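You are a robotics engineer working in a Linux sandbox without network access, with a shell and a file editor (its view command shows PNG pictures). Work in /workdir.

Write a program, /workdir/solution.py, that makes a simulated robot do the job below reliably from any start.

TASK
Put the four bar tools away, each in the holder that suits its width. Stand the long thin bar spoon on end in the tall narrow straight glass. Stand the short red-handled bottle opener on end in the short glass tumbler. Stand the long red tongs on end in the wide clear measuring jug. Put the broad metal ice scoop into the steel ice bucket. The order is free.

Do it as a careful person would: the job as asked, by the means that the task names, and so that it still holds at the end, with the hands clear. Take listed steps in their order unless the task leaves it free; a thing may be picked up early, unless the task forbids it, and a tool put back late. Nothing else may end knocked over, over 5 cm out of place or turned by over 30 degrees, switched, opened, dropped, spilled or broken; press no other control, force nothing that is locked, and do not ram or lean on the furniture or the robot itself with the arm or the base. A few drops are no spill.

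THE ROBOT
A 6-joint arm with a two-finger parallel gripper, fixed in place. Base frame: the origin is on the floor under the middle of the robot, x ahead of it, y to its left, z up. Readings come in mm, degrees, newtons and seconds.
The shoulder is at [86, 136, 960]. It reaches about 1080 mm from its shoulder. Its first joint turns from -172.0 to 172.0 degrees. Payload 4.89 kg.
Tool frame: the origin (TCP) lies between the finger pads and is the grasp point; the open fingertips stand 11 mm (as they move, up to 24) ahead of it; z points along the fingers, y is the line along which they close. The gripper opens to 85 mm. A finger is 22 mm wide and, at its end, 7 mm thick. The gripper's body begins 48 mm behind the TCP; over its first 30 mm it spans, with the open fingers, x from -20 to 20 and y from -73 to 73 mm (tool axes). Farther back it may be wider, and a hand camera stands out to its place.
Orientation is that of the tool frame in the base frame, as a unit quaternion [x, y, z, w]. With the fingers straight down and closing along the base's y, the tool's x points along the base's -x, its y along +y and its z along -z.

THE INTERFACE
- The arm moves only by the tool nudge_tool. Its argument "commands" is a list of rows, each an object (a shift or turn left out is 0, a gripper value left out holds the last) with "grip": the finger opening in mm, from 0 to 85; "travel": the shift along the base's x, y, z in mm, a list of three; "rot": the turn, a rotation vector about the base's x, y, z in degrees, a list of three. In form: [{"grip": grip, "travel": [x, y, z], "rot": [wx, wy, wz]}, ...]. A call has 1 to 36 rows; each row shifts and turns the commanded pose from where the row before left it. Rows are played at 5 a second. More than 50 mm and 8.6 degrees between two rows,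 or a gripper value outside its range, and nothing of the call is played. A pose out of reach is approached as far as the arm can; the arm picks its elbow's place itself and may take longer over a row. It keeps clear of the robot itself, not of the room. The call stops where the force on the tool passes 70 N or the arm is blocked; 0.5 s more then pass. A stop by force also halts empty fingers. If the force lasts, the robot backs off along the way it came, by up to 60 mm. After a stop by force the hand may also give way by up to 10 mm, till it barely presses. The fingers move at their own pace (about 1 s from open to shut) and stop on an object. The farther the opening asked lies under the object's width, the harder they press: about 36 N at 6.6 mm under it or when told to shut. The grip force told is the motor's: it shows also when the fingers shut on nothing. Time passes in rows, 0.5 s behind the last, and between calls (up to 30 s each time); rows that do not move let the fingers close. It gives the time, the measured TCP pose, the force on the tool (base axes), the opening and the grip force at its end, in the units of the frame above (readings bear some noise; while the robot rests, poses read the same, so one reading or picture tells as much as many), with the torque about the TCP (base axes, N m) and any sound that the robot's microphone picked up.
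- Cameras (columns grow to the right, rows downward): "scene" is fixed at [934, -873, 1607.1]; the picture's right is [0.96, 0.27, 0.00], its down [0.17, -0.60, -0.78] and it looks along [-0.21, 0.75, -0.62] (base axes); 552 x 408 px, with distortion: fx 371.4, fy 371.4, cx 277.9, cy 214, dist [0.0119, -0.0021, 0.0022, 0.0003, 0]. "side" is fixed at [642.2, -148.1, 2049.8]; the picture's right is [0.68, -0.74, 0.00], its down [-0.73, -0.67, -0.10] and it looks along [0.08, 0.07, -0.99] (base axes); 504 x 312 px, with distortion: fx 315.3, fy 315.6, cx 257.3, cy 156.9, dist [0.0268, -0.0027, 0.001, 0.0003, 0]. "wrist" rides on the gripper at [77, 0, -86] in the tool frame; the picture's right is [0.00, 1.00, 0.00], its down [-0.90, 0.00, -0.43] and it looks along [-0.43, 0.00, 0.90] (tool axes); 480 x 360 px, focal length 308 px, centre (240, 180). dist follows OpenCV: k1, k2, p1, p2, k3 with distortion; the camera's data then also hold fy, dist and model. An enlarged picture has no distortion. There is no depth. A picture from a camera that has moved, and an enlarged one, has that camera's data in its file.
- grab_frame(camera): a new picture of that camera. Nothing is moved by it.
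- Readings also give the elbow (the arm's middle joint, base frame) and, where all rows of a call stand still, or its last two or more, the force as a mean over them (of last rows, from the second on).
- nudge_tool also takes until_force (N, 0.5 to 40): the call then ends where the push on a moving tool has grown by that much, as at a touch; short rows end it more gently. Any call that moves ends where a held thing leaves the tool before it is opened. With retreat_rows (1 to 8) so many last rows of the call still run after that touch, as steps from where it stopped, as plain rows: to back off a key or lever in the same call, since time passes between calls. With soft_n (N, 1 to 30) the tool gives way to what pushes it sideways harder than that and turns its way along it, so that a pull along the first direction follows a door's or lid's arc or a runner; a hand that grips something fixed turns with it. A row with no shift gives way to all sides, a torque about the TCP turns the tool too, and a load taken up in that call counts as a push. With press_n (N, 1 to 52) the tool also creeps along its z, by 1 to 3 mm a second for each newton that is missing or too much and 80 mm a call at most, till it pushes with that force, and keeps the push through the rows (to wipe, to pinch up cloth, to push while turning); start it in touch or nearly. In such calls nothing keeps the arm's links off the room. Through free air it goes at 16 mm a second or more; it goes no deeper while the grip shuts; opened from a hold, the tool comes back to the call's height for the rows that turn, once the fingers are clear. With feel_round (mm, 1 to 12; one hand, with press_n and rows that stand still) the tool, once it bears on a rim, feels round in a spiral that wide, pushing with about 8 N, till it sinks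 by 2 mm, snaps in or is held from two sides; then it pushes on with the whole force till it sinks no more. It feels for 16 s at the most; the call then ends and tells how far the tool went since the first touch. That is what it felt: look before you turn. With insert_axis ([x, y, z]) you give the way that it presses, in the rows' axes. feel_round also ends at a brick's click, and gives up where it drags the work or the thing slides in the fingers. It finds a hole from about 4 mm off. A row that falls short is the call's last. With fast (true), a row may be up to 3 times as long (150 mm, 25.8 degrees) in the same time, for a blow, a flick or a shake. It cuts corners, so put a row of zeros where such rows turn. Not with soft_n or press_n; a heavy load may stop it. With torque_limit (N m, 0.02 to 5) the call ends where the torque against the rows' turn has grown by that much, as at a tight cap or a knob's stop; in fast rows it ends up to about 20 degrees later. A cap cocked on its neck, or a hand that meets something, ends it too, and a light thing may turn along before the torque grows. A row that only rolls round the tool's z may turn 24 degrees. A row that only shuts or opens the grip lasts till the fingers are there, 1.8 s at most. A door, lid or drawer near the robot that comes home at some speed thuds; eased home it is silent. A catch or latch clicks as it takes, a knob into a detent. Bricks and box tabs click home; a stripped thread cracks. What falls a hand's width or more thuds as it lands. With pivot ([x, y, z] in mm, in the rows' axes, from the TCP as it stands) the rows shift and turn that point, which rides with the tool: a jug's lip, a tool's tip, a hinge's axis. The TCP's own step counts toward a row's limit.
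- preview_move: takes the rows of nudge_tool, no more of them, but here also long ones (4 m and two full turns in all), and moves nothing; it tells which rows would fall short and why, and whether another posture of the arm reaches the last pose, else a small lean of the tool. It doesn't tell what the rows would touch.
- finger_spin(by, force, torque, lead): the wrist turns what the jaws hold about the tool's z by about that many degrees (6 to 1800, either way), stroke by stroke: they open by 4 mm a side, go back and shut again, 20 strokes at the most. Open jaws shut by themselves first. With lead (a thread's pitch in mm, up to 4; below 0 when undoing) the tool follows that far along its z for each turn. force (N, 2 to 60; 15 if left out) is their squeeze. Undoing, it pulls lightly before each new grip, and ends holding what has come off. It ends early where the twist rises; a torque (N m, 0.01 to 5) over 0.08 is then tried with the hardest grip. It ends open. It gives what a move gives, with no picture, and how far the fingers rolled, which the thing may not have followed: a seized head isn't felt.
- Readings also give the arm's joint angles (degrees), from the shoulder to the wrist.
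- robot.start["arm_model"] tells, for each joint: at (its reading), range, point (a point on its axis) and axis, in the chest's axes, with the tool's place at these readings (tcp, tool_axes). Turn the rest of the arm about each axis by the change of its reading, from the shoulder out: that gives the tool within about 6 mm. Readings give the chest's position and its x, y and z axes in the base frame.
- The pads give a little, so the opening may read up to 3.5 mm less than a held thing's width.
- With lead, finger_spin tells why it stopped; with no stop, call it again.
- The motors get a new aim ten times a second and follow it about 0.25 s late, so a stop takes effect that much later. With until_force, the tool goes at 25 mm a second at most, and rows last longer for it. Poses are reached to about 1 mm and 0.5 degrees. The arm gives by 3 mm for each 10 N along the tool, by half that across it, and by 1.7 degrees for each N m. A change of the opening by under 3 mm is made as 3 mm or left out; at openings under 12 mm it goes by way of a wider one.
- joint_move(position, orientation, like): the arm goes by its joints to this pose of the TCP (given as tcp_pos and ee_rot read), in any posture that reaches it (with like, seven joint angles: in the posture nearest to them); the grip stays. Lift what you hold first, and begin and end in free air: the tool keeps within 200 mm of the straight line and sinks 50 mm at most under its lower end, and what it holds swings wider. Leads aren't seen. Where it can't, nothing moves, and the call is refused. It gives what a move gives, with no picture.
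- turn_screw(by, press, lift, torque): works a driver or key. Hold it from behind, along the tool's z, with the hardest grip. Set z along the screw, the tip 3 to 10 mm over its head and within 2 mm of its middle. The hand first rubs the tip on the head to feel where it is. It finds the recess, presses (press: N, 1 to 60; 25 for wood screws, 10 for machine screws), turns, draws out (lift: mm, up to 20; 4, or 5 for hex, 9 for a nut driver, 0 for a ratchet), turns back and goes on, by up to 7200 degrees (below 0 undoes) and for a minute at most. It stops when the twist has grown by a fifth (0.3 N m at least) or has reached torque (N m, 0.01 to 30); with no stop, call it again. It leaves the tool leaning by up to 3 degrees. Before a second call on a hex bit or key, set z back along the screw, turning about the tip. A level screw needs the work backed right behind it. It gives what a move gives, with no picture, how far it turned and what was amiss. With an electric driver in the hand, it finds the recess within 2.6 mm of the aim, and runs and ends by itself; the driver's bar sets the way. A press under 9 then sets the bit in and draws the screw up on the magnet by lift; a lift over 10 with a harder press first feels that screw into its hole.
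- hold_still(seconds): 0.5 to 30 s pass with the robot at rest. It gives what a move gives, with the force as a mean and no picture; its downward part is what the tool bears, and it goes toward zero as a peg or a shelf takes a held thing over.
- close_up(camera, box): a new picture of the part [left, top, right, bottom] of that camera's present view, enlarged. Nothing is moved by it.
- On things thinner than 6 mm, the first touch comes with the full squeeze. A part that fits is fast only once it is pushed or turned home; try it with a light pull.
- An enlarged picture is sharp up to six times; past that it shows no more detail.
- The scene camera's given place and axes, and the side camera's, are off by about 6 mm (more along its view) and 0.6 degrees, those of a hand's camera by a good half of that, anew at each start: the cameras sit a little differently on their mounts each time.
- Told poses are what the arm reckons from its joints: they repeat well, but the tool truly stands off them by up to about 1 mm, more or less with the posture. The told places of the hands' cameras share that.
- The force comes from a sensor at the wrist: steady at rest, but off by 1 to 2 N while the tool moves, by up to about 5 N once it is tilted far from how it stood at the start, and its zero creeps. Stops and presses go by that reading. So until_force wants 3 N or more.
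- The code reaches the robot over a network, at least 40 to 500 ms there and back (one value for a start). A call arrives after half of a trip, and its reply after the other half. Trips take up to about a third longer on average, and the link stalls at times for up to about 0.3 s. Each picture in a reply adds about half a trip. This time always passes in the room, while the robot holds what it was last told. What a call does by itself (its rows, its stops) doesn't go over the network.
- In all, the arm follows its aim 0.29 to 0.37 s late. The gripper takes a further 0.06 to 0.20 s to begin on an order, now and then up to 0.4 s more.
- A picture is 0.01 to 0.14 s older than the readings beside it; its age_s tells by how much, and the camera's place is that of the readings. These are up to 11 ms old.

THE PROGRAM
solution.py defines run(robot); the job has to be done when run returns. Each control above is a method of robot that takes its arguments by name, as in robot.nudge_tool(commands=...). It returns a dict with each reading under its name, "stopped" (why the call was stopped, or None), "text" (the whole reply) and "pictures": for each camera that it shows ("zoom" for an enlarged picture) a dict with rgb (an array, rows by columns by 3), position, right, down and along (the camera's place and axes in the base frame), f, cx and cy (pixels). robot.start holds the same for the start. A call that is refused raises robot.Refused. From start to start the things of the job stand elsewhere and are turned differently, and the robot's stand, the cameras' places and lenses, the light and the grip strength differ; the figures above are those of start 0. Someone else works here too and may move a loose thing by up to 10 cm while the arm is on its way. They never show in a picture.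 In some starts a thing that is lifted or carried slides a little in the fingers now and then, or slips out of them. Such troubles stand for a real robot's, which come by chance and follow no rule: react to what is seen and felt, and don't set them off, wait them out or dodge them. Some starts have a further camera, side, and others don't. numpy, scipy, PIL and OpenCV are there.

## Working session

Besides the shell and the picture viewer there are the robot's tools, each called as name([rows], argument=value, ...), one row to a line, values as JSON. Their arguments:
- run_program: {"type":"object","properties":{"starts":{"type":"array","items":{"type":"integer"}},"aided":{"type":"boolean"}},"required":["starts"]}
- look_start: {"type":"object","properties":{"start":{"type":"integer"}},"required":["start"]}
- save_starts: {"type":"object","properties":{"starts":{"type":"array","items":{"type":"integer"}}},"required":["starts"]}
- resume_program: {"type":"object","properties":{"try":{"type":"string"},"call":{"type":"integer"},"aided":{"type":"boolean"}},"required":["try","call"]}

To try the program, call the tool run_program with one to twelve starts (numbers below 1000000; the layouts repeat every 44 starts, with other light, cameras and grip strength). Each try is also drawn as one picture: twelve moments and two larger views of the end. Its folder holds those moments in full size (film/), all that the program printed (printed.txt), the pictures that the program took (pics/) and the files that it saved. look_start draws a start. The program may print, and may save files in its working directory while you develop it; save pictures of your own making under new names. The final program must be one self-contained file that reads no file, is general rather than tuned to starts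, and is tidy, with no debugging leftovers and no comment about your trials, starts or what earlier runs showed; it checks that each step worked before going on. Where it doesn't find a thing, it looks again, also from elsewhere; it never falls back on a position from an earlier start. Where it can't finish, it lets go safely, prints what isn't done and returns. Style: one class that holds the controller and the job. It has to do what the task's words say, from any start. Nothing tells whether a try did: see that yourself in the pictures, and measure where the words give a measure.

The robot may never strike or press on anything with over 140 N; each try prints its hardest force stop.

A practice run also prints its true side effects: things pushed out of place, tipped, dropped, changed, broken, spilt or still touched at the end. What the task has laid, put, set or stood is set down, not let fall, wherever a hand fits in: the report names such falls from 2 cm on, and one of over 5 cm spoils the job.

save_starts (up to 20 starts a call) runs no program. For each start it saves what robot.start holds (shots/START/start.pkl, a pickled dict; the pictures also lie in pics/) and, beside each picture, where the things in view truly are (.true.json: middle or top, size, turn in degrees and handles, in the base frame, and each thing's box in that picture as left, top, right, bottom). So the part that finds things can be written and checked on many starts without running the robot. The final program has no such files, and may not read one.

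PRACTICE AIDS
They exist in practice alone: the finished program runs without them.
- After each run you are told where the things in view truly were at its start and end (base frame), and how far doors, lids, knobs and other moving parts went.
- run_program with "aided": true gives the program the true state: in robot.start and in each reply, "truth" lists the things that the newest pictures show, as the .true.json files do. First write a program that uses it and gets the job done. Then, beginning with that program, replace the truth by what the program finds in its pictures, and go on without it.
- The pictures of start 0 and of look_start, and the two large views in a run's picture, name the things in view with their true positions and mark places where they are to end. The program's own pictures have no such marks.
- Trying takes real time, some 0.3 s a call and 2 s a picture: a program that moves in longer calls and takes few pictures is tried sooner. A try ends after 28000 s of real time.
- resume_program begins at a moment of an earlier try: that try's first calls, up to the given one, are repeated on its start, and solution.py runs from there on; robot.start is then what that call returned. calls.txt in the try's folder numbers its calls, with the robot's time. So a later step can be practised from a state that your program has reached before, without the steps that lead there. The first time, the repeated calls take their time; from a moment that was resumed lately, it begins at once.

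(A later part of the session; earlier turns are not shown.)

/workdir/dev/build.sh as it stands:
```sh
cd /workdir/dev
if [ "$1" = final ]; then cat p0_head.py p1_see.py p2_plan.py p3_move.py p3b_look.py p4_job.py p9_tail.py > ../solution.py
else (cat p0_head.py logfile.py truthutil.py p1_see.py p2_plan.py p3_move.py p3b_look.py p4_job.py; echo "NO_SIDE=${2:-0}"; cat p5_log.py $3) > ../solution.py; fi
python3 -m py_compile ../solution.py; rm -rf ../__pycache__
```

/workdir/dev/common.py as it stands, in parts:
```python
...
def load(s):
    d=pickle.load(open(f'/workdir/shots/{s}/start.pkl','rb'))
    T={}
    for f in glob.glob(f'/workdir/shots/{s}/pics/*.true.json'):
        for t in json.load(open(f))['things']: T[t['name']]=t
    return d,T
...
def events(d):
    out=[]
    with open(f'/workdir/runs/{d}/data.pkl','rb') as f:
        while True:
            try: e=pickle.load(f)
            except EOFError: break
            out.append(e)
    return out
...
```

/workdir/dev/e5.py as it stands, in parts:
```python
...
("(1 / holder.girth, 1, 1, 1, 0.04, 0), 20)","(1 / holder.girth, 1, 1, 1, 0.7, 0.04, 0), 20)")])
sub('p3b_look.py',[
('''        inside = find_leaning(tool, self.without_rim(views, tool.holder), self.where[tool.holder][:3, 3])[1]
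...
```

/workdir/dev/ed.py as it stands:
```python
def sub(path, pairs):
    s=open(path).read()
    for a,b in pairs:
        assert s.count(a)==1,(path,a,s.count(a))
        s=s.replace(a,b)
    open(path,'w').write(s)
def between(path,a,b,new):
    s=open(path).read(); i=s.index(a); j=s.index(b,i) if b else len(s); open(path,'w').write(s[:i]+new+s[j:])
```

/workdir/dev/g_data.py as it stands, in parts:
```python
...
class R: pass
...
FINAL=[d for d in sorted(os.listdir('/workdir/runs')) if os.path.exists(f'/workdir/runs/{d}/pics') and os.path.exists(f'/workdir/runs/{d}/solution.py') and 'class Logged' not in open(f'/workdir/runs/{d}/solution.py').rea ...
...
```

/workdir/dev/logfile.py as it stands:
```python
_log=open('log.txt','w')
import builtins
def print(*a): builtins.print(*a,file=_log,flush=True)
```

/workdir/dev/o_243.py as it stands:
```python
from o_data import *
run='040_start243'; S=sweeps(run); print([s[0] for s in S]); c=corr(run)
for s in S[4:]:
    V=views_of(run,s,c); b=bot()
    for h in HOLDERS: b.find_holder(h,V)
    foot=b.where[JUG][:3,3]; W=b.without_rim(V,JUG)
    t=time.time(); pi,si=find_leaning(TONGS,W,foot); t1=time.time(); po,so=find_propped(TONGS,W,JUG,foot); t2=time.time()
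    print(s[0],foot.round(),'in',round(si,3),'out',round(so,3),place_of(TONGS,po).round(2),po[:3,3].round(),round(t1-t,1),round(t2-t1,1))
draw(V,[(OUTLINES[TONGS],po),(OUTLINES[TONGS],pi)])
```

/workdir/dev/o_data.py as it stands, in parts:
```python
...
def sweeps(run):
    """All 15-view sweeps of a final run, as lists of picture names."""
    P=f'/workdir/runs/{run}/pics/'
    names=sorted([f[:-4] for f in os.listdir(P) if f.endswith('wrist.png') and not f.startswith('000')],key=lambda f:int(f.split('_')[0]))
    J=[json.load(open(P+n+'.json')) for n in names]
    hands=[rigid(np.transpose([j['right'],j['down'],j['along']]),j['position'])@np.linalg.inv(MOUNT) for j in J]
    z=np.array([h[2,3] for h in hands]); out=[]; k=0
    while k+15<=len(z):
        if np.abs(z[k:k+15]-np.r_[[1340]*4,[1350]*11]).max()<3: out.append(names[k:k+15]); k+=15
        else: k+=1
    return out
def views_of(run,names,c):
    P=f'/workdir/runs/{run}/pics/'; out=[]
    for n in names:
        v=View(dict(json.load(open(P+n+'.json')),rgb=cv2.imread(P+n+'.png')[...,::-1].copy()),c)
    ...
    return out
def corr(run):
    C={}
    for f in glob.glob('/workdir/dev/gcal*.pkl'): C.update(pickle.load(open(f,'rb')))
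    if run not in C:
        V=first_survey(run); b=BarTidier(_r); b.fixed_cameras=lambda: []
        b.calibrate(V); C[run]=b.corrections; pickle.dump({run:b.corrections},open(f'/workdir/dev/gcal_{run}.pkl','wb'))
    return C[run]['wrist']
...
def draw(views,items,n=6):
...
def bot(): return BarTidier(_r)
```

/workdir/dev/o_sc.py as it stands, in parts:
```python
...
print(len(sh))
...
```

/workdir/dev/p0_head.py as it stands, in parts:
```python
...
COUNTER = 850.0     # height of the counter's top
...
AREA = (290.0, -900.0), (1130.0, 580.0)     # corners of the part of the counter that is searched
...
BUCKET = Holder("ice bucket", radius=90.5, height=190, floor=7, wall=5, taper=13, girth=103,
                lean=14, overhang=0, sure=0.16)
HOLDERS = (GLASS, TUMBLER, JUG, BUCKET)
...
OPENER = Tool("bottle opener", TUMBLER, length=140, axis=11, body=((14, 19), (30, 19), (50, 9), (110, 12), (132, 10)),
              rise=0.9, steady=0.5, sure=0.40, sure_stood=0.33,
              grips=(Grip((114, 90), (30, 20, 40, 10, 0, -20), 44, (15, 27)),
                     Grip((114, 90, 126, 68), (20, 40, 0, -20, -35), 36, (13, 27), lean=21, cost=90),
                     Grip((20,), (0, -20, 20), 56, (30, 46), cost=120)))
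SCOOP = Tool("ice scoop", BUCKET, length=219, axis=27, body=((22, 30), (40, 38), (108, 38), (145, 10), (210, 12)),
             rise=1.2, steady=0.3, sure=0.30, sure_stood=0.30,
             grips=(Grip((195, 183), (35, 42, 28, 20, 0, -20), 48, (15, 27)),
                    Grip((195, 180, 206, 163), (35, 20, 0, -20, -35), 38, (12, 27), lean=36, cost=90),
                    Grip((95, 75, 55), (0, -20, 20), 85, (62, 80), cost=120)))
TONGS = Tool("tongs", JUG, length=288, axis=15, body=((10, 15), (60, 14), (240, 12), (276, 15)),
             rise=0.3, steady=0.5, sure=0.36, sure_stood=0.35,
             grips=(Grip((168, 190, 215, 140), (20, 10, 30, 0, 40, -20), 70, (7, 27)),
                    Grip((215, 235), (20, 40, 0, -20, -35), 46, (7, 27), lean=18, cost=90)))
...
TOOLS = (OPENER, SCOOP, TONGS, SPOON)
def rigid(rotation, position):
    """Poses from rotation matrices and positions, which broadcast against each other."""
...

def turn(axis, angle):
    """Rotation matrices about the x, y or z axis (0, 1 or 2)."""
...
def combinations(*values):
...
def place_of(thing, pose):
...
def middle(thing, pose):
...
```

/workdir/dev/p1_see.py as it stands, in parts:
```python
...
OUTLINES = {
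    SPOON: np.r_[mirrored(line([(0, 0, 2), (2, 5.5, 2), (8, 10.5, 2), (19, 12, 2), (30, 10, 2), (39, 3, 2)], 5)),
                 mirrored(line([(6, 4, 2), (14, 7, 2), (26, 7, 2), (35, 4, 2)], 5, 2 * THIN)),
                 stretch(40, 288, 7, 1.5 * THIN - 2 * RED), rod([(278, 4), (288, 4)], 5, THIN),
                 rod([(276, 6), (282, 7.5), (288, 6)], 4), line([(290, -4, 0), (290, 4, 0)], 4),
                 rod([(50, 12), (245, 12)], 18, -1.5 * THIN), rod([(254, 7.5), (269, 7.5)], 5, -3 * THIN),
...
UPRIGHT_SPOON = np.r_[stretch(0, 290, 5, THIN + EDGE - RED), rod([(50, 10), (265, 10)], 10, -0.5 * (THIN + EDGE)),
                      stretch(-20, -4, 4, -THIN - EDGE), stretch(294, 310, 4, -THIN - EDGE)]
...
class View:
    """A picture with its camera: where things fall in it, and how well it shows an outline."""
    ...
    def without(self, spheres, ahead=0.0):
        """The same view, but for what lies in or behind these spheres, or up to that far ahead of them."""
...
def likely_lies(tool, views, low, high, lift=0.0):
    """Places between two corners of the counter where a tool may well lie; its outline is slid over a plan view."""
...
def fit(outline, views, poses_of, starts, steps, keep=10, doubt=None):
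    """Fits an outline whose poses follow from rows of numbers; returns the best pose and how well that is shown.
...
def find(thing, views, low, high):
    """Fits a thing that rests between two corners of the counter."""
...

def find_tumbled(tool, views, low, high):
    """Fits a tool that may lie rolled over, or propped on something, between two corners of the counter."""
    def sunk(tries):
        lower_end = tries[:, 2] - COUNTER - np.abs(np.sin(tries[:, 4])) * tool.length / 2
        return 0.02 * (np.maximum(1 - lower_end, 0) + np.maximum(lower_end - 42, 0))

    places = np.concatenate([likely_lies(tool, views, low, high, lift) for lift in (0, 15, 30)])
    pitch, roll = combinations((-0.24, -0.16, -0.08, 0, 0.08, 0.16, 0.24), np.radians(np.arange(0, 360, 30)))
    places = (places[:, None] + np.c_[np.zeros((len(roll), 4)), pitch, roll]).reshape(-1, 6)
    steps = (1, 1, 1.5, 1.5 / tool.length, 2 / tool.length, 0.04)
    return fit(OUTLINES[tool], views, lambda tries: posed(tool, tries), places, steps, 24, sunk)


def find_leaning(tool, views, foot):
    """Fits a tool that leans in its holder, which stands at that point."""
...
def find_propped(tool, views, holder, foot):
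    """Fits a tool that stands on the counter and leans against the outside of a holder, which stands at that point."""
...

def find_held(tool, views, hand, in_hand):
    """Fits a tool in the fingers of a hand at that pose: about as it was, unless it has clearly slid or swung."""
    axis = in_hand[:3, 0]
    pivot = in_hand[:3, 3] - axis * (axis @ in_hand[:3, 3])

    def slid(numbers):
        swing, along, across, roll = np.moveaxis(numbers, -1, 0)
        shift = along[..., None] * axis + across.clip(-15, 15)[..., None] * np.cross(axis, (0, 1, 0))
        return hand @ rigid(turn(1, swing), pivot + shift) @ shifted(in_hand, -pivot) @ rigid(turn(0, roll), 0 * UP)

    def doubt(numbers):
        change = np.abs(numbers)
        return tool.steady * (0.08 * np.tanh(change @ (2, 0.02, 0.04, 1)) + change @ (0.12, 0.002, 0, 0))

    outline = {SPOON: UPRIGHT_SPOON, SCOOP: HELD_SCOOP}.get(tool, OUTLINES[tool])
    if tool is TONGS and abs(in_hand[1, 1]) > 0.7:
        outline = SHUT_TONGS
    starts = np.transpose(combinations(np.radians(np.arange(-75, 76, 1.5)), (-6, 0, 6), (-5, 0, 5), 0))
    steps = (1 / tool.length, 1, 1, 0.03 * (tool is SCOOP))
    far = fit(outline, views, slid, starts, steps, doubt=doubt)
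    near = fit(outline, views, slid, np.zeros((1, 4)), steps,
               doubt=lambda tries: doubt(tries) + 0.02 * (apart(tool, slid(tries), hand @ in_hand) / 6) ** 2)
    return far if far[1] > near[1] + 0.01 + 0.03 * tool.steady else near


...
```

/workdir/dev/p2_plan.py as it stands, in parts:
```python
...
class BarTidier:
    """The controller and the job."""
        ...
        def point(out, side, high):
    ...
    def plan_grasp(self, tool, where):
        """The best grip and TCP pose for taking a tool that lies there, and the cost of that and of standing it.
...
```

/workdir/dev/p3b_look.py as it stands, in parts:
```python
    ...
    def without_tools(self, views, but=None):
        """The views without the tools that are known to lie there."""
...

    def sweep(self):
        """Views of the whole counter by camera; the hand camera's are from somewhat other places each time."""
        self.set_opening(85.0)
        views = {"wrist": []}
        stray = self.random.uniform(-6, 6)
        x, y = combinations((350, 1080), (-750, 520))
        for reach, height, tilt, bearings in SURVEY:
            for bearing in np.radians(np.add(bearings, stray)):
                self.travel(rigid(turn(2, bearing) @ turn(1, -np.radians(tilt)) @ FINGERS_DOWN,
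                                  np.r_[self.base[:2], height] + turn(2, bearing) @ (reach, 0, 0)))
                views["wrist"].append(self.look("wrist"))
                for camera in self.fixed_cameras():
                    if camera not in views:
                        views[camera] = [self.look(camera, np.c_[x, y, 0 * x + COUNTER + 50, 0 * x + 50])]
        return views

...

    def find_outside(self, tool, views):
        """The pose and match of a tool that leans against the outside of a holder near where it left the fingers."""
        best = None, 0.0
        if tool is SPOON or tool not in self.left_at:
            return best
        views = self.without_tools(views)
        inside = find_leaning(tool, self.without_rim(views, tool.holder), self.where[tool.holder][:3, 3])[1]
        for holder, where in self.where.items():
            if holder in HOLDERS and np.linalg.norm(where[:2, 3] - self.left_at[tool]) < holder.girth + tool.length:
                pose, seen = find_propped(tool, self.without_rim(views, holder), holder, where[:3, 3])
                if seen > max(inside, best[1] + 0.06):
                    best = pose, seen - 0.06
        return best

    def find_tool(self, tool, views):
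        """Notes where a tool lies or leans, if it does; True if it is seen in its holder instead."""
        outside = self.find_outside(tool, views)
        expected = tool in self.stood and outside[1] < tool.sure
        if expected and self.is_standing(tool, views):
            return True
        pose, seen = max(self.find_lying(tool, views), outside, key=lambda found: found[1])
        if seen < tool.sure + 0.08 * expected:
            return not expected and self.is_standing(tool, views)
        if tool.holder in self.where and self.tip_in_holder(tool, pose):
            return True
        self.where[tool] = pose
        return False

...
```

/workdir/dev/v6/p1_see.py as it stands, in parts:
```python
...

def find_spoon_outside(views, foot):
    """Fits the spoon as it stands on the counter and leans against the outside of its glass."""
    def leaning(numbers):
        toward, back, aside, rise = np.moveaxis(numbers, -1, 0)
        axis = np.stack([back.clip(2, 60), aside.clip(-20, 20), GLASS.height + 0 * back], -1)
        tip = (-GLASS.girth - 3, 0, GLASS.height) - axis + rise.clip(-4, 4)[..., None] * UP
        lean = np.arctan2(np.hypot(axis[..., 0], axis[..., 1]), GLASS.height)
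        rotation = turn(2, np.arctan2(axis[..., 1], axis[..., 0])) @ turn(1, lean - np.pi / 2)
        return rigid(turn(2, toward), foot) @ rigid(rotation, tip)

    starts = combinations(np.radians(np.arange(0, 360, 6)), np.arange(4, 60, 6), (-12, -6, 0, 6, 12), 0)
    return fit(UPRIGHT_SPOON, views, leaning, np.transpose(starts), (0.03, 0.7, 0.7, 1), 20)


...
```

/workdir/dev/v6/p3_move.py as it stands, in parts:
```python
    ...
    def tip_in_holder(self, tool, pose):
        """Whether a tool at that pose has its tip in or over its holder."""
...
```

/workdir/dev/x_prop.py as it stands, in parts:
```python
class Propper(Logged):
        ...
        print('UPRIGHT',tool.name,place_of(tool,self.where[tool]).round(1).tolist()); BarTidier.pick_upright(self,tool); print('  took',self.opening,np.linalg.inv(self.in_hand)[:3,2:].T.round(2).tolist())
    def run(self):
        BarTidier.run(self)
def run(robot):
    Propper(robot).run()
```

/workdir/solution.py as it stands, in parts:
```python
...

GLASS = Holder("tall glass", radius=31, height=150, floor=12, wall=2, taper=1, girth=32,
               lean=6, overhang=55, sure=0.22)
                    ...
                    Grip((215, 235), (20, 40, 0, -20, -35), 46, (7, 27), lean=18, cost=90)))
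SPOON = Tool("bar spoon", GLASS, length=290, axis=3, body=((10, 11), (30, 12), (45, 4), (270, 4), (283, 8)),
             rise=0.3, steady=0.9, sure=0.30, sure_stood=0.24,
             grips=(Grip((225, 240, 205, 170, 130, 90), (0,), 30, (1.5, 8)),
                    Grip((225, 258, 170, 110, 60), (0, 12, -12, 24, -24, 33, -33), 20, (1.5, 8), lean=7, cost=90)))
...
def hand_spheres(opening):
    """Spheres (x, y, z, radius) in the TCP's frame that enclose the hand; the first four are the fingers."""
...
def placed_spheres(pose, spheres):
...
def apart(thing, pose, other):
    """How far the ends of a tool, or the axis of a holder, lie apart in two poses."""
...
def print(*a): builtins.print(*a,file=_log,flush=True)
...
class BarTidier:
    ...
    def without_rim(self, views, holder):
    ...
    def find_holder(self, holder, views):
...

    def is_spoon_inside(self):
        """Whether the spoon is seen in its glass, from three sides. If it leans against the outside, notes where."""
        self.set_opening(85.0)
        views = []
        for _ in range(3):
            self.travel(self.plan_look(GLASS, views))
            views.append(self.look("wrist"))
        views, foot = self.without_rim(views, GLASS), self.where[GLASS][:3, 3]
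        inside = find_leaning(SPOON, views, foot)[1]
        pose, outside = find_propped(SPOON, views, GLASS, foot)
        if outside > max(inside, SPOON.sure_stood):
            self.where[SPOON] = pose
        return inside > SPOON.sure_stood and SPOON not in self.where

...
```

```bash
cd /workdir/dev; cat > o_spoon.py <<'E'
from o_data import *
cv2.setNumThreads(1)
s=open('v6/p1_see.py').read(); exec(s[s.index('def find_spoon_outside'):s.index('def find_held')])
k=int(sys.argv[1])
def test(tag,V,G):
    b=bot(); b.where={GLASS:G}; W=b.without_rim(V,GLASS); foot=G[:3,3]
    i=find_leaning(SPOON,W,foot)[1]; p0,o=find_spoon_outside(W,foot); p1,n=find_propped(SPOON,W,GLASS,foot)
    print(f"{tag}:{i:.2f}/{o:.2f}/{n:.2f}"+(f"(d{apart(SPOON,p0,p1):.0f})" if o>i else '')+('!!' if (o>max(i,.24))!=(n>max(i,.24)) else ''),end=' ',flush=True)
if k==0:
  for run in sorted(os.listdir('/workdir/runs')):
    if '027'<=run[:3]<='038' and os.path.exists(f'/workdir/runs/{run}/data.pkl') and 'def is_spoon_inside' in open(f'/workdir/runs/{run}/solution.py').read():
        for e in events(run):
            if e['tag']=='after' and e['tool']=='bar spoon':
                sh=[x for x in e['shots'] if x['camera']=='wrist'][-3:]
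                test(run[:3]+'_'+run.split('start')[1],[View(dec(x),e['corrections']['wrist']).without(placed_spheres(x['pose'],hand_spheres(85))[:12]) for x in sh],e['where']['tall glass'])
else:
  for run in [r for r in FINAL if r[:3] in ('036','039','040')]:
    S=sweeps(run)
    if len(S)<2: continue
    c=corr(run); b=bot(); b.find_holder(GLASS,views_of(run,S[0],c))
    V=views_of(run,S[-1],c); b.find_holder(GLASS,V)
    if GLASS not in b.where: continue
    names=sorted([f[:-4] for f in os.listdir(f'/workdir/runs/{run}/pics') if f.endswith('wrist.png')],key=lambda f:int(f.split('_')[0]))[-3:]
    test(run[-3:],views_of(run,names,c),b.where[GLASS])
E
export OMP_NUM_THREADS=1 OPENBLAS_NUM_THREADS=1; (timeout 400 python3 o_spoon.py 0 > /tmp/fp0.txt 2>&1 &) ; timeout 400 python3 o_spoon.py 1 > /tmp/fp1.txt 2>&1; sleep 3; cat /tmp/fp0.txt; echo; echo; cat /tmp/fp1.txt; pgrep -f o_spoon.py
```

```text
027_12:0.14/0.18/0.19(d313) 027_12:0.18/0.29/0.29(d0) 027_12:0.17/0.28/0.28(d6) 027_12:0.32/0.19/0.24 027_14:0.20/0.22/0.29(d263)!! 027_14:0.15/0.17/0.28(d294)!! 027_14:0.16/0.16/0.23 027_14:0.16/0.16/0.22 027_14:0.16/0.15/0.25!! 027_16:0.14/0.18/0.23(d291) 027_16:0.23/0.31/0.31(d0) 027_16:0.22/0.31/0.31(d1) 027_16:0.29/0.23/0.19 027_19:0.13/0.13/0.13 027_19:0.22/0.41/0.42(d7) 027_19:0.28/0.41/0.42(d2) 027_19:0.35/0.18/0.17 027_2:0.22/0.20/0.21 027_2:0.18/0.31/0.31(d9) 027_2:0.15/0.35/0.35(d1) 027_2:0.31/0.18/0.19 027_26:0.13/0.17/0.16(d1) 027_26:0.26/0.39/0.39(d2) 027_26:0.23/0.38/0.39(d4) 027_26:0.33/0.23/0.23 027_30:0.14/0.16/0.16(d199) 027_30:0.17/0.44/0.44(d4) 027_30:0.17/0.42/0.42(d1) 027_30:0.37/0.18/0.20 027_7:0.17/0.19/0.26(d226)!! 027_7:0.25/0.28/0.28(d3) 027_7:0.25/0.31/0.33(d11) 027_7:0.16/0.24/0.23(d260)!! 027_7:0.34/0.15/0.21 030_11:0.36/0.28/0.27 030_11:0.38/0.17/0.18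 030_138:0.32/0.23/0.22 030_138:0.38/0.19/0.18 030_210:0.33/0.15/0.20 030_210:0.32/0.16/0.20 030_23:0.29/0.18/0.19 030_23:0.36/0.16/0.19 030_32:0.29/0.20/0.21 030_32:0.28/0.15/0.17 030_7:0.33/0.21/0.24 030_7:0.32/0.19/0.23 030_7:0.33/0.26/0.26 030_7:0.34/0.17/0.28 032_186:0.35/0.22/0.21 032_186:0.33/0.19/0.20 032_187:0.34/0.26/0.26 032_187:0.33/0.17/0.17 038_227:0.32/0.17/0.25 038_227:0.40/0.17/0.22 038_43:0.32/0.17/0.22 038_43:0.33/0.11/0.24 038_51:0.35/0.15/0.24 038_51:0.39/0.14/0.24 038_87:0.31/0.14/0.25 038_87:0.35/0.12/0.25 

225:0.33/0.19/0.20 227:0.07/0.08/0.12(d217) 235:0.36/0.16/0.17 238:0.28/0.20/0.21 240:0.33/0.20/0.22 252:0.27/0.18/0.21 253:0.37/0.25/0.24 257:0.30/0.26/0.25 260:0.37/0.14/0.22 262:0.37/0.26/0.25 263:0.29/0.18/0.22 226:0.35/0.21/0.20 228:0.35/0.23/0.22 229:0.38/0.18/0.24 230:0.38/0.21/0.21 231:0.36/0.19/0.19 232:0.35/0.16/0.21 233:0.31/0.18/0.20 234:0.32/0.18/0.25 236:0.35/0.26/0.25 237:0.31/0.23/0.23 239:0.36/0.18/0.18 271:0.31/0.21/0.26 241:0.33/0.19/0.30 242:0.37/0.17/0.20 243:0.41/0.15/0.19 244:0.32/0.17/0.17 246:0.39/0.20/0.20 247:0.35/0.21/0.21 248:0.34/0.13/0.18 249:0.35/0.23/0.26 250:0.40/0.17/0.22 251:0.35/0.18/0.23 266:0.26/0.20/0.21 296:0.34/0.20/0.23 
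```

```bash
cd /workdir/dev; cat > e6.py <<'E'
from ed import between
between('p1_see.py','def find_propped','def find_held','''def find_propped(tool, views, holder, foot):
    """Fits a tool that stands on the counter and leans against the outside of a holder, which stands at that point.

    The spoon is so faint that it is sought close to the holder only, and its ends are not told apart.
    """
    height = min(holder.height, 0.8 * tool.length)
    if tool is SPOON:
        outline, reach, step, rolls, flips = UPRIGHT_SPOON, 60, 6, 0, 0
    else:
        outline, reach, step = OUTLINES[tool], np.sqrt((0.95 * tool.length) ** 2 - height ** 2), 12
        rolls, flips = np.radians((0, 90, 180, 270)), (0, 1)

    def propped(numbers):
        toward, back, aside, rise, off_rim, roll, flip = np.moveaxis(numbers, -1, 0)
        back, rise, off_rim = back.clip(2, reach), rise.clip(-4, 1.6 * tool.axis), off_rim.clip(3, 1.2 * tool.axis)
        aside = aside.clip(-1, 1) * np.maximum(back / 3, 20)
        lean = np.arctan2(np.hypot(back, aside), height - rise)
        end = np.stack([-holder.girth - off_rim / np.cos(lean) - back, -aside, rise], -1)
        rotation = turn(2, np.arctan2(aside, back)) @ turn(1, lean - np.pi / 2)
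        way_up = rigid(turn(1, flip * np.pi) @ turn(0, roll), flip[..., None] * (tool.length, 0, 0))
        return rigid(turn(2, toward), foot) @ rigid(rotation, end) @ way_up

    starts = combinations(np.radians(np.arange(0, 360, step)), np.arange(4, reach, step), np.linspace(-0.7, 0.7, 5),
                          0.7 * tool.axis, min(tool.axis, 12), rolls, flips)
    return fit(outline, views, propped, np.transpose(starts), (1 / holder.girth, 0.8, 0.03, 1, 0.7, 0.04, 0), 20)


''')
E
PYTHONPATH=. python3 e6.py; python3 o_sc.py | head -2;  python3 o_243.py | tail -3
export OMP_NUM_THREADS=1 OPENBLAS_NUM_THREADS=1; (timeout 400 python3 o_spoon.py 0 > /tmp/fp0.txt 2>&1 &) ; timeout 400 python3 o_spoon.py 1 > /tmp/fp1.txt 2>&1; sleep 3; cat /tmp/fp0.txt; echo; echo; cat /tmp/fp1.txt; pgrep -f o_spoon.py
```

```text
15
lying 0.4096095886489717 [ 6.8600e+02 -1.1640e+01  9.4984e+02 -1.2000e+00 -8.4000e-01  1.1000e-01]
286_wrist [929. 119. 850.] in 0.283 out 0.658 [ 8.4185e+02  1.1095e+02  9.8806e+02 -1.8000e-01 -9.4000e-01 -1.4000e+00] [758. 126. 872.] 1.5 1.7
351_wrist [928. 119. 850.] in 0.322 out 0.656 [ 8.4250e+02  1.1110e+02  9.8745e+02 -1.7000e-01 -9.3000e-01 -1.4100e+00] [757. 126. 872.] 1.7 1.7
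422_wrist [929. 119. 850.] in 0.284 out 0.653 [ 8.4185e+02  1.1137e+02  9.8823e+02 -1.7000e-01 -9.3000e-01  1.7300e+00] [757. 126. 873.] 1.6 1.6
027_12:0.14/0.18/0.18(d1) 027_12:0.18/0.29/0.29(d0) 027_12:0.17/0.28/0.27(d6) 027_12:0.32/0.19/0.19 027_14:0.20/0.22/0.22(d0) 027_14:0.15/0.17/0.18(d2) 027_14:0.16/0.16/0.17 027_14:0.16/0.16/0.16 027_14:0.16/0.15/0.15 027_16:0.14/0.18/0.18(d4) 027_16:0.23/0.31/0.31(d1) 027_16:0.22/0.31/0.31(d5) 027_16:0.29/0.23/0.23 027_19:0.13/0.13/0.13 027_19:0.22/0.41/0.42(d5) 027_19:0.28/0.41/0.42(d1) 027_19:0.35/0.18/0.18 027_2:0.22/0.20/0.20 027_2:0.18/0.31/0.31(d1) 027_2:0.15/0.35/0.35(d2) 027_2:0.31/0.18/0.18 027_26:0.13/0.17/0.17(d6) 027_26:0.26/0.39/0.39(d3) 027_26:0.23/0.38/0.38(d3) 027_26:0.33/0.23/0.23 027_30:0.14/0.16/0.15(d9) 027_30:0.17/0.44/0.44(d4) 027_30:0.17/0.42/0.42(d1) 027_30:0.37/0.18/0.19 027_7:0.17/0.19/0.19(d0) 027_7:0.25/0.28/0.28(d1) 027_7:0.25/0.31/0.34(d9) 027_7:0.16/0.24/0.25(d3) 027_7:0.34/0.15/0.16 030_11:0.36/0.28/0.28 030_11:0.38/0.17/0.18 030_138:0.32/0.23/0.22 030_138:0.38/0.19/0.18 030_210:0.33/0.15/0.13 030_210:0.32/0.16/0.16 030_23:0.29/0.18/0.19 030_23:0.36/0.16/0.17 030_32:0.29/0.20/0.20 030_32:0.28/0.15/0.15 030_7:0.33/0.21/0.21 030_7:0.32/0.19/0.19 030_7:0.33/0.26/0.27 030_7:0.34/0.17/0.18 032_186:0.35/0.22/0.22 032_186:0.33/0.19/0.19 032_187:0.34/0.26/0.26 032_187:0.33/0.17/0.14 038_227:0.32/0.17/0.16 038_227:0.40/0.17/0.20 038_43:0.32/0.17/0.17 038_43:0.33/0.11/0.12 038_51:0.35/0.15/0.16 038_51:0.39/0.14/0.13 038_87:0.31/0.14/0.14 038_87:0.35/0.12/0.12 

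225:0.33/0.19/0.19 227:0.07/0.08/0.08(d22) 235:0.36/0.16/0.17 238:0.28/0.20/0.21 240:0.33/0.20/0.22 252:0.27/0.18/0.19 253:0.37/0.25/0.23 257:0.30/0.26/0.25 260:0.37/0.14/0.15 262:0.37/0.26/0.25 263:0.29/0.18/0.18 226:0.35/0.21/0.19 228:0.35/0.23/0.24 229:0.38/0.18/0.20 230:0.38/0.21/0.21 231:0.36/0.19/0.19 232:0.35/0.16/0.16 233:0.31/0.18/0.19 234:0.32/0.18/0.19 236:0.35/0.26/0.26 237:0.31/0.23/0.22 239:0.36/0.18/0.18 271:0.31/0.21/0.21 241:0.33/0.19/0.19 242:0.37/0.17/0.15 243:0.41/0.15/0.15 244:0.32/0.17/0.17 246:0.39/0.20/0.20 247:0.35/0.21/0.21 248:0.34/0.13/0.14 249:0.35/0.23/0.23 250:0.40/0.17/0.17 251:0.35/0.18/0.18 266:0.26/0.20/0.20 296:0.34/0.20/0.17 
```

```bash
cd /workdir/dev; python3 - <<'E'
from ed import sub
sub('p3b_look.py',[("        expected = tool in self.stood and outside[1] < tool.sure\n","        expected = tool in self.stood and (tool.holder is BUCKET or outside[1] < tool.sure)\n")])
E
cat > o_fp2.py <<'E'
from o_data import *
cv2.setNumThreads(1)
k=int(sys.argv[1]); runs=[r for r in FINAL if r[:3] in ('036','039','040')][k::2]
for run in runs:
    S=sweeps(run)
    if len(S)<2: continue
    c=corr(run); b=bot(); V=views_of(run,S[0],c)
    for h in HOLDERS: b.find_holder(h,V)
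    if len(b.where)<4: continue
    row=[]
    for t in (TONGS,SCOOP,OPENER):
        p,s=find(t,b.without_tools(V),*AREA); b.left_at[t]=middle(t,p)[:2]; o=b.find_outside(t,V)[1]; b.where[t]=p
        row.append(f"{t.name[-5:]} {s:.2f}/{o:.2f}"+('!!' if o>s-.05 else ''))
    V=views_of(run,S[-1],c); b.where={h:b.where[h] for h in HOLDERS}
    for h in HOLDERS: b.find_holder(h,V)
    for t in (TONGS,SCOOP,OPENER):
        b.left_at[t]=b.where[t.holder][:2,3]; o=b.find_outside(t,V)[1]; row.append(f"{o:.2f}"+('!!' if o>t.sure-.03 else ''))
    print(run[-3:],' '.join(row),flush=True)
E
export OMP_NUM_THREADS=1 OPENBLAS_NUM_THREADS=1; (timeout 500 python3 o_fp2.py 0 > /tmp/fp0.txt 2>&1 &) ; timeout 500 python3 o_fp2.py 1 > /tmp/fp1.txt 2>&1; sleep 15; cat /tmp/fp0.txt /tmp/fp1.txt
```

```text
225 tongs 0.66/0.17 scoop 0.43/0.25 pener 0.66/0.00 0.00 0.00 0.00
235 tongs 0.66/0.00 scoop 0.41/0.00 pener 0.65/0.00 0.00 0.00 0.00
240 tongs 0.67/0.00 scoop 0.49/0.00 pener 0.70/0.00 0.00 0.00 0.00
252 tongs 0.63/0.06 scoop 0.49/0.18 pener 0.61/0.00 0.00 0.00 0.00
257 tongs 0.55/0.00 scoop 0.45/0.00 pener 0.66/0.00 0.00 0.00 0.00
262 tongs 0.66/0.08 scoop 0.45/0.00 pener 0.58/0.00 0.00 0.18 0.00
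226 tongs 0.67/0.09 scoop 0.49/0.00 pener 0.62/0.00 0.00 0.00 0.00
229 tongs 0.52/0.00 scoop 0.44/0.00 pener 0.60/0.00 0.00 0.00 0.00
231 tongs 0.67/0.14 scoop 0.44/0.00 pener 0.68/0.27 0.00 0.00 0.00
233 tongs 0.68/0.04 scoop 0.44/0.17 pener 0.63/0.00 0.00 0.00 0.00
236 tongs 0.65/0.00 scoop 0.41/0.00 pener 0.68/0.00 0.00 0.00 0.00
239 tongs 0.66/0.12 scoop 0.47/0.00 pener 0.67/0.17 0.00 0.00 0.00
241 tongs 0.63/0.07 scoop 0.48/0.00 pener 0.62/0.00 0.00 0.00 0.00
243 tongs 0.62/0.00 scoop 0.44/0.00 pener 0.72/0.25 0.59!! 0.00 0.00
246 tongs 0.61/0.00 scoop 0.41/0.00 pener 0.60/0.00 0.00 0.00 0.00
248 tongs 0.64/0.14 scoop 0.45/0.00 pener 0.58/0.00 0.00 0.22 0.00
238 tongs 0.67/0.08 scoop 0.47/0.00 pener 0.67/0.17 0.00 0.00 0.00
253 tongs 0.66/0.15 scoop 0.48/0.21 pener 0.74/0.00 0.00 0.23 0.00
260 tongs 0.55/0.00 scoop 0.49/0.00 pener 0.66/0.00 0.00 0.00 0.00
263 tongs 0.67/0.14 scoop 0.45/0.00 pener 0.62/0.00 0.00 0.00 0.00
228 tongs 0.69/0.00 scoop 0.46/0.00 pener 0.70/0.00 0.00 0.00 0.00
230 tongs 0.69/0.12 scoop 0.52/0.00 pener 0.70/0.00 0.00 0.00 0.00
232 tongs 0.68/0.05 scoop 0.45/0.00 pener 0.62/0.00 0.00 0.00 0.00
234 tongs 0.65/0.12 scoop 0.43/0.00 pener 0.67/0.19 0.00 0.00 0.00
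237 tongs 0.66/0.06 scoop 0.51/0.00 pener 0.66/0.00 0.00 0.14 0.00
271 tongs 0.66/0.06 scoop 0.46/0.00 pener 0.73/0.00 0.00 0.00 0.00
242 tongs 0.68/0.12 scoop 0.48/0.27 pener 0.70/0.00 0.00 0.00 0.00
244 tongs 0.70/0.00 scoop 0.45/0.00 pener 0.67/0.00 0.00 0.00 0.00
247 tongs 0.68/0.00 scoop 0.43/0.00 pener 0.65/0.00 0.00 0.00 0.00
249 tongs 0.65/0.09 scoop 0.46/0.00 pener 0.69/0.00 0.00 0.00 0.00
251 tongs 0.68/0.00 scoop 0.47/0.00 pener 0.64/0.00 0.00 0.00 0.00
296 tongs 0.68/0.07 scoop 0.49/0.18 pener 0.66/0.00 0.00 0.00 0.00
```

```bash
cd /workdir/dev; python3 - <<'E'
from ed import sub
sub('x_prop.py',[('''    def run(self):
        BarTidier.run(self)
''','''    def sweep(self):
        if self.reading['t']>900: raise KeyError
        return BarTidier.sweep(self)
    def run(self):
        with suppress(KeyError): BarTidier.run(self)
''')])
E
sh build.sh dev 0 x_prop.py
```

```text
(no output)
```

run_program(starts=[5,14,33], aided=true)

```text
start 5: the program ran to its end; ended at 685 s after 294 calls; force stops 0; side effects: none; picture: runs/044_start5/film.png
truly, at the start (base frame, mm): bar spoon middle [508.0, -473.0, 854.0], turned -143.0 degrees; tall glass middle [728.0, -493.0, 925.0], turned 59.0 degrees; bottle opener middle [484.0, -252.0, 862.0], turned 132.0 degrees; tumbler middle [897.0, -441.0, 896.0], turned -19.0 degrees; tongs middle [721.0, -252.0, 865.0], turned -179.0 degrees; measuring jug middle [742.0, -115.0, 922.0], turned 8.0 degrees; ice scoop middle [527.0, 32.0, 871.0], turned 111.0 degrees; ice bucket middle [944.0, 104.0, 945.0], turned -142.0 degrees
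truly, at the end (base frame, mm): bar spoon middle [751.0, -504.0, 1000.0], turned 149.0 degrees; tall glass middle [728.0, -493.0, 925.0], turned 59.0 degrees; bottle opener middle [894.0, -429.0, 920.0], turned -73.0 degrees; tumbler middle [897.0, -441.0, 896.0], turned -19.0 degrees; tongs middle [760.0, -145.0, 986.0], turned 153.0 degrees; measuring jug middle [743.0, -115.0, 922.0], turned 8.0 degrees; ice scoop middle [915.0, 121.0, 951.0], turned 148.0 degrees; ice bucket middle [944.0, 104.0, 945.0], turned -142.0 degrees
truly, parts that move: ice bucket handle turns from 93 (shut) to -93 (open) degrees: 93 at the start, 93 to 93 on the way, 93 at the end; bar power switch turns from 0 (shut) to 90 (open) degrees: 90 at the start, 90 to 90 on the way, 90 at the end; lime cordial pump slides from 0 (shut) to 18 (open) mm: -0 at the start, -0 to -0 on the way, -0 at the end; sugar syrup pump slides from 0 (shut) to 18 (open) mm: -0 at the start, -0 to -0 on the way, -0 at the end; gantry curacao push bar slides from 0 (shut) to 12 (open) mm: -0 at the start, -0 to -0 on the way, -0 at the end; gantry whisky push bar slides from 0 (shut) to 12 (open) mm: -0 at the start, -0 to -0 on the way, -0 at the end; gantry gin push bar slides from 0 (shut) to 12 (open) mm: -0 at the start, -0 to -0 on the way, -0 at the end

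start 14: the program ran to its end; ended at 788 s after 358 calls; force stops 0; side effects: none; picture: runs/044_start14/film.png
truly, at the start (base frame, mm): bar spoon middle [814.0, -437.0, 854.0], turned 56.0 degrees; tall glass middle [1032.0, -393.0, 925.0], turned 136.0 degrees; bottle opener middle [862.0, -167.0, 862.0], turned -111.0 degrees; tumbler middle [991.0, -251.0, 896.0], turned -98.0 degrees; tongs middle [778.0, -3.0, 865.0], turned -1.0 degrees; measuring jug middle [1097.0, -37.0, 922.0], turned -80.0 degrees; ice scoop middle [687.0, 208.0, 871.0], turned -121.0 degrees; ice bucket middle [995.0, 374.0, 945.0], turned 96.0 degrees
truly, at the end (base frame, mm): bar spoon middle [1010.0, -378.0, 1000.0], turned -32.0 degrees; tall glass middle [1032.0, -393.0, 925.0], turned 136.0 degrees; bottle opener middle [979.0, -248.0, 921.0], turned -19.0 degrees; tumbler middle [991.0, -251.0, 896.0], turned -98.0 degrees; tongs middle [1065.0, -63.0, 989.0], turned 21.0 degrees; measuring jug middle [1095.0, -43.0, 922.0], turned -79.0 degrees; ice scoop middle [1161.0, 40.0, 871.0], turned -67.0 degrees; ice bucket middle [995.0, 374.0, 945.0], turned 96.0 degrees
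truly, parts that move: sugar syrup pump slides from 0 (shut) to 18 (open) mm: -0 at the start, -0 to -0 on the way, -0 at the end; gantry curacao push bar slides from 0 (shut) to 12 (open) mm: -0 at the start, -0 to -0 on the way, -0 at the end; lime cordial pump slides from 0 (shut) to 18 (open) mm: -0 at the start, -0 to -0 on the way, -0 at the end; gantry whisky push bar slides from 0 (shut) to 12 (open) mm: -0 at the start, -0 to -0 on the way, -0 at the end; gantry gin push bar slides from 0 (shut) to 12 (open) mm: -0 at the start, -0 to -0 on the way, -0 at the end; ice bucket handle turns from 93 (shut) to -93 (open) degrees: 93 at the start, 93 to 93 on the way, 93 at the end; bar power switch turns from 0 (shut) to 90 (open) degrees: 90 at the start, 90 to 90 on the way, 90 at the end

start 33: the program ran to its end; ended at 922 s after 341 calls; force stops 0; side effects: none; picture: runs/044_start33/film.png
truly, at the start (base frame, mm): bar spoon middle [727.0, -375.0, 854.0], turned 156.0 degrees; tall glass middle [976.0, -318.0, 925.0], turned 86.0 degrees; bottle opener middle [591.0, -128.0, 862.0], turned -40.0 degrees; tumbler middle [744.0, -12.0, 896.0], turned 95.0 degrees; tongs middle [639.0, 84.0, 865.0], turned 0.0 degrees; measuring jug middle [956.0, 107.0, 922.0], turned 18.0 degrees; ice scoop middle [717.0, 289.0, 871.0], turned -83.0 degrees; ice bucket middle [941.0, 355.0, 945.0], turned 96.0 degrees
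truly, at the end (base frame, mm): bar spoon middle [810.0, -331.0, 854.0], turned 155.0 degrees; tall glass middle [976.0, -318.0, 925.0], turned 86.0 degrees; bottle opener middle [750.0, -69.0, 920.0], turned -79.0 degrees; tumbler middle [744.0, -12.0, 896.0], turned 95.0 degrees; tongs middle [741.0, -6.0, 951.0], turned 118.0 degrees; measuring jug middle [956.0, 107.0, 922.0], turned 18.0 degrees; ice scoop middle [906.0, 358.0, 951.0], turned 172.0 degrees; ice bucket middle [941.0, 355.0, 945.0], turned 96.0 degrees; sugar syrup pump middle [1069.0, -150.0, 1040.0], slid to -0.0 (shut 0.0, open 18.0); gantry curacao push bar middle [1074.0, 80.0, 1019.0], slid to -0.0 (shut 0.0, open 12.0); sugar syrup jar middle [1090.0, -150.0, 932.0], turned -90.0 degrees; lime cordial pump middle [1069.0, -300.0, 1040.0], slid to -0.0 (shut 0.0, open 18.0); lime cordial jar middle [1090.0, -300.0, 932.0], turned -90.0 degrees
truly, parts that move: sugar syrup pump slides from 0 (shut) to 18 (open) mm: -0 at the start, -0 to -0 on the way, -0 at the end; ice bucket handle turns from 93 (shut) to -93 (open) degrees: 93 at the start, 93 to 93 on the way, 93 at the end; gantry whisky push bar slides from 0 (shut) to 12 (open) mm: -0 at the start, -0 to -0 on the way, -0 at the end; gantry curacao push bar slides from 0 (shut) to 12 (open) mm: -0 at the start, -0 to -0 on the way, -0 at the end; gantry gin push bar slides from 0 (shut) to 12 (open) mm: -0 at the start, -0 to -0 on the way, -0 at the end; lime cordial pump slides from 0 (shut) to 18 (open) mm: -0 at the start, -0 to -0 on the way, -0 at the end
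```

```bash
cd /workdir/runs; for d in 044_*; do echo "#### $d"; grep -E 'PROP|no prop|UPRIGHT|took|Setback|Not done|^# .* survey|^==' $d/log.txt | sed -E 's/ mem.*//' | cut -c1-170; grep -oE 'propped\([a-z]+,[a-z]+\) 0\.(3[5-9]|[4-9].)' $d/log.txt | tr '\n' ' '; echo; done
```

```text
#### 044_start14
# 45 survey None glass:3 mbler:2 g jug:2 ucket:1 pener:3 scoop:4 tongs:4 spoon:3
== bottle opener u 120.0 a 30.0 U lean 0.0 family 0 w 23.2
PROP bottle opener tumbler [347.  15.   0.] [ 932. -239.  922.]
== ice scoop u 195.0 a 35.0 U lean -0.0 family 0 w 21.9
PROP ice scoop measuring jug [275.  17.  90.] [1088.   82.  959.]
== tongs u 221.0 a 30.0 L lean 0.0 family 0 w 14.3
no prop tongs
== bar spoon u 226.0 a -0.0 U lean 0.0 family 0 w 4.1
# 368 survey None glass:2 mbler:2 g jug:2 ucket:1 pener:140[z73 p-76 r-169 tilt73] scoop:- tongs:in spoon:in
# 461 survey None glass:3 mbler:1 g jug:2 ucket:1 pener:140[z74 p-74 r-172 tilt73] scoop:- tongs:in spoon:in
# 557 survey None glass:2 mbler:1 g jug:1 ucket:1 pener:139[z73 p-75 r-170 tilt73] scoop:- tongs:in spoon:in
UPRIGHT bottle opener [936.4, -235.8, 923.0, -0.1, -1.3, -3.0]
  took 22.7 [[-0.5, -0.44, 0.75], [113.45, 0.06, -0.11]]
# 689 survey None glass:2 mbler:1 g jug:1 ucket:1 pener:in scoop:- tongs:in spoon:in
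# 780 survey None glass:3 mbler:1 g jug:1 ucket:1 pener:in scoop:- tongs:in spoon:in
Not done: the ice scoop is not seen in the ice bucket.
propped(pener,ler) 0.54 propped(pener,ler) 0.53 propped(pener,ler) 0.55 
#### 044_start33
# 48 survey None glass:3 mbler:0 g jug:1 ucket:2 pener:2 scoop:3 tongs:0 spoon:2
== ice scoop u 194.0 a 42.0 U lean 0.0 family 0 w 22.0
PROP ice scoop measuring jug [322.  14.   0.] [862. 165. 960.]
Setback: the ice scoop slipped out of the fingers.
# 160 survey None glass:2 mbler:1 g jug:1 ucket:2 pener:2 scoop:2 tongs:1 spoon:3
== ice scoop u 196.0 a 42.0 U lean 0.0 family 0 w 22.0
== bottle opener u 124.0 a 30.0 L lean 0.0 family 0 w 23.2
PROP bottle opener tumbler [95. 16.  0.] [749. -75. 921.]
== tongs u 194.0 a 30.0 L lean -0.0 family 0 w 13.7
PROP tongs tumbler [308.  24.   0.] [718.  22. 985.]
Setback: the bar spoon is not where it was seen.
# 447 survey None glass:3 mbler:3 g jug:1 ucket:3 pener:in scoop:in tongs:94[z76 p14 r179 tilt0] spoon:2
Setback: the tongs is not where it was seen.
# 548 survey None glass:3 mbler:3 g jug:1 ucket:2 pener:135[z65 p-80 r167 tilt76] scoop:in tongs:94[z75 p14 r-1 tilt0] spoon:2
Setback: the tongs is not where it was seen.
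# 664 survey None glass:2 mbler:3 g jug:1 ucket:2 pener:136[z65 p-80 r161 tilt76] scoop:in tongs:94[z75 p13 r-180 tilt0] spoon:3
Setback: the tongs is not where it was seen.
# 779 survey None glass:3 mbler:3 g jug:1 ucket:3 pener:138[z69 p-78 r-13 tilt76] scoop:in tongs:91[z74 p13 r179 tilt0] spoon:2
Setback: the tongs is not where it was seen.
# 892 survey None glass:2 mbler:3 g jug:1 ucket:3 pener:135[z66 p-78 r156 tilt76] scoop:in tongs:92[z74 p13 r-1 tilt0] spoon:2
Setback: the tongs is not where it was seen.
# 921 survey None glass:2 mbler:3 g jug:1 ucket:3 pener:135[z66 p-78 r156 tilt76] scoop:- tongs:95 spoon:2
propped(tongs,ler) 0.37 propped(pener,ler) 0.46 propped(tongs,ler) 0.39 propped(pener,ler) 0.48 propped(tongs,ler) 0.39 propped(pener,ler) 0.48 propped(tongs,ler) 0.40 propped(pener,ler) 0.48 propped(tongs,ler) 0.40 propped(pener,ler) 0.51 
#### 044_start5
# 48 survey None glass:2 mbler:1 g jug:1 ucket:2 pener:1 scoop:5 tongs:4 spoon:2
== bottle opener u 119.0 a 30.0 U lean -0.0 family 0 w 23.1
PROP bottle opener tumbler [311.  31.   0.] [ 847. -381.  914.]
== ice scoop u 194.0 a 42.0 U lean 0.0 family 0 w 22.1
PROP ice scoop measuring jug [340.  35.   0.] [600. -68. 944.]
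== tongs u 216.0 a 10.0 U lean -0.0 family 0 w 14.3
no prop tongs
== bar spoon u 224.0 a 0.0 U lean 0.0 family 0 w 4.1
# 380 survey None glass:1 mbler:2 g jug:1 ucket:1 pener:3 scoop:3 tongs:in spoon:in
== bottle opener u 84.0 a -20.0 U lean 7.0 family 1 w 22.1
== bottle opener u 119.0 a 30.0 U lean 0.0 family 0 w 23.1
== ice scoop u 181.0 a -20.0 U lean 0.0 family 0 w 22.4
== ice scoop u 194.0 a 42.0 U lean 0.0 family 0 w 21.8
# 677 survey None glass:1 mbler:2 g jug:1 ucket:2 pener:in scoop:in tongs:in spoon:in
propped(tongs,jug) 0.35 propped(pener,ler) 0.40 
```

```bash
cd /workdir/dev; cat > e7.py <<'E'
from ed import sub, between
sub('p1_see.py',[
('''def find_tumbled(tool, views, low, high):
    """Fits a tool that may lie rolled over, or propped on something, between two corners of the counter."""
    def sunk(tries):
        lower_end = tries[:, 2] - COUNTER - np.abs''','''def find_tumbled(tool, views, low, high, level=0.0):
    """Fits a tool that may lie rolled over or tilted between two corners of the counter, that far over its top."""
    def sunk(tries):
        lower_end = tries[:, 2] - COUNTER - level - np.abs'''),
("likely_lies(tool, views, low, high, lift) for lift in (0, 15, 30)","likely_lies(tool, views, low, high, level + lift) for lift in (0, 15, 30)")])
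between('p3b_look.py','    def find_outside','    def find_tool','''    def find_outside(self, tool, views):
        """The pose and match of a tool that leans against or lies across a holder near where it left the fingers."""
        fits = [(None, 0.0)]
        if tool is SPOON or tool not in self.left_at:
            return fits[0]
        views = self.without_tools(views)
        for holder, where in self.where.items():
            foot = where[:3, 3]
            if holder in HOLDERS and np.linalg.norm(foot[:2] - self.left_at[tool]) < holder.girth + tool.length:
                fits.append(find_propped(tool, self.without_rim(views, holder), holder, foot))
                fits.append(find_tumbled(tool, views, foot[:2] - holder.girth, foot[:2] + holder.girth, holder.height))
        pose, seen = max(fits, key=lambda found: found[1])
        inside = find_leaning(tool, self.without_rim(views, tool.holder), self.where[tool.holder][:3, 3])[1]
        return (pose, seen - 0.04) if seen > inside else fits[0]

''')
E
PYTHONPATH=. python3 e7.py
cat > o_33.py <<'E'
from o_data import *
ev=events('044_start33'); N={t.name:t for t in TOOLS+HOLDERS}
d,T=load(33); r=R(); r.start=d
for k in [i for i,e in enumerate(ev) if e['tag']=='survey'][2:4]:
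    e=ev[k]; C=e['corrections']
    sh=[s for x in ev[k-2:k+1] for s in x['shots'] if s['camera']=='wrist' and abs(s['pose'][2,3]-1345)<8][:15]
    V=[View(dec(s),C['wrist']).without(placed_spheres(s['pose'],hand_spheres(85))[:12]) for s in sh]
    b=BarTidier(r); b.where={h:e['where'][h.name] for h in HOLDERS}; b.left_at={TONGS:np.array([718.,22]),OPENER:np.array([749.,-75])}
    for t in (TONGS,OPENER):
        t0=time.time(); p,s=b.find_outside(t,V); print(len(V),t.name,round(s,2),None if p is None else place_of(t,p).round(2).tolist(),round(time.time()-t0,1),'tip in',p is not None and b.tip_in_holder(t,p))
        if p is not None: b.where[t]=p
    g,h,c=b.plan_grasp(TONGS,b.where[TONGS]); print(c,h is not None and (np.linalg.inv(b.where[TONGS])@h)[:3,2:].T.round(2))
draw(V,[(OUTLINES[TONGS],b.where[TONGS]),(OUTLINES[OPENER],b.where[OPENER])],3)
E
python3 o_33.py
```

```text
15 tongs 0.63 [759.25, -8.08, 948.32, -1.07, 0.03, 3.09] 9.8 tip in False
15 bottle opener 0.43 [760.87, 22.82, 963.11, -1.21, -0.12, -1.02] 1.4 tip in False
39.99430076855982 [[-3.400e-01 -5.000e-02  9.400e-01]
 [ 2.178e+02  5.500e-01 -1.099e+01]]
15 tongs 0.63 [759.11, -8.31, 948.97, -1.07, 0.02, 3.1] 9.2 tip in False
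15 bottle opener 0.42 [758.69, 21.31, 962.8, -1.28, -0.07, 2.2] 1.5 tip in False
39.901469172800155 [[-3.400e-01 -4.000e-02  9.400e-01]
 [ 2.178e+02  4.500e-01 -1.099e+01]]
```

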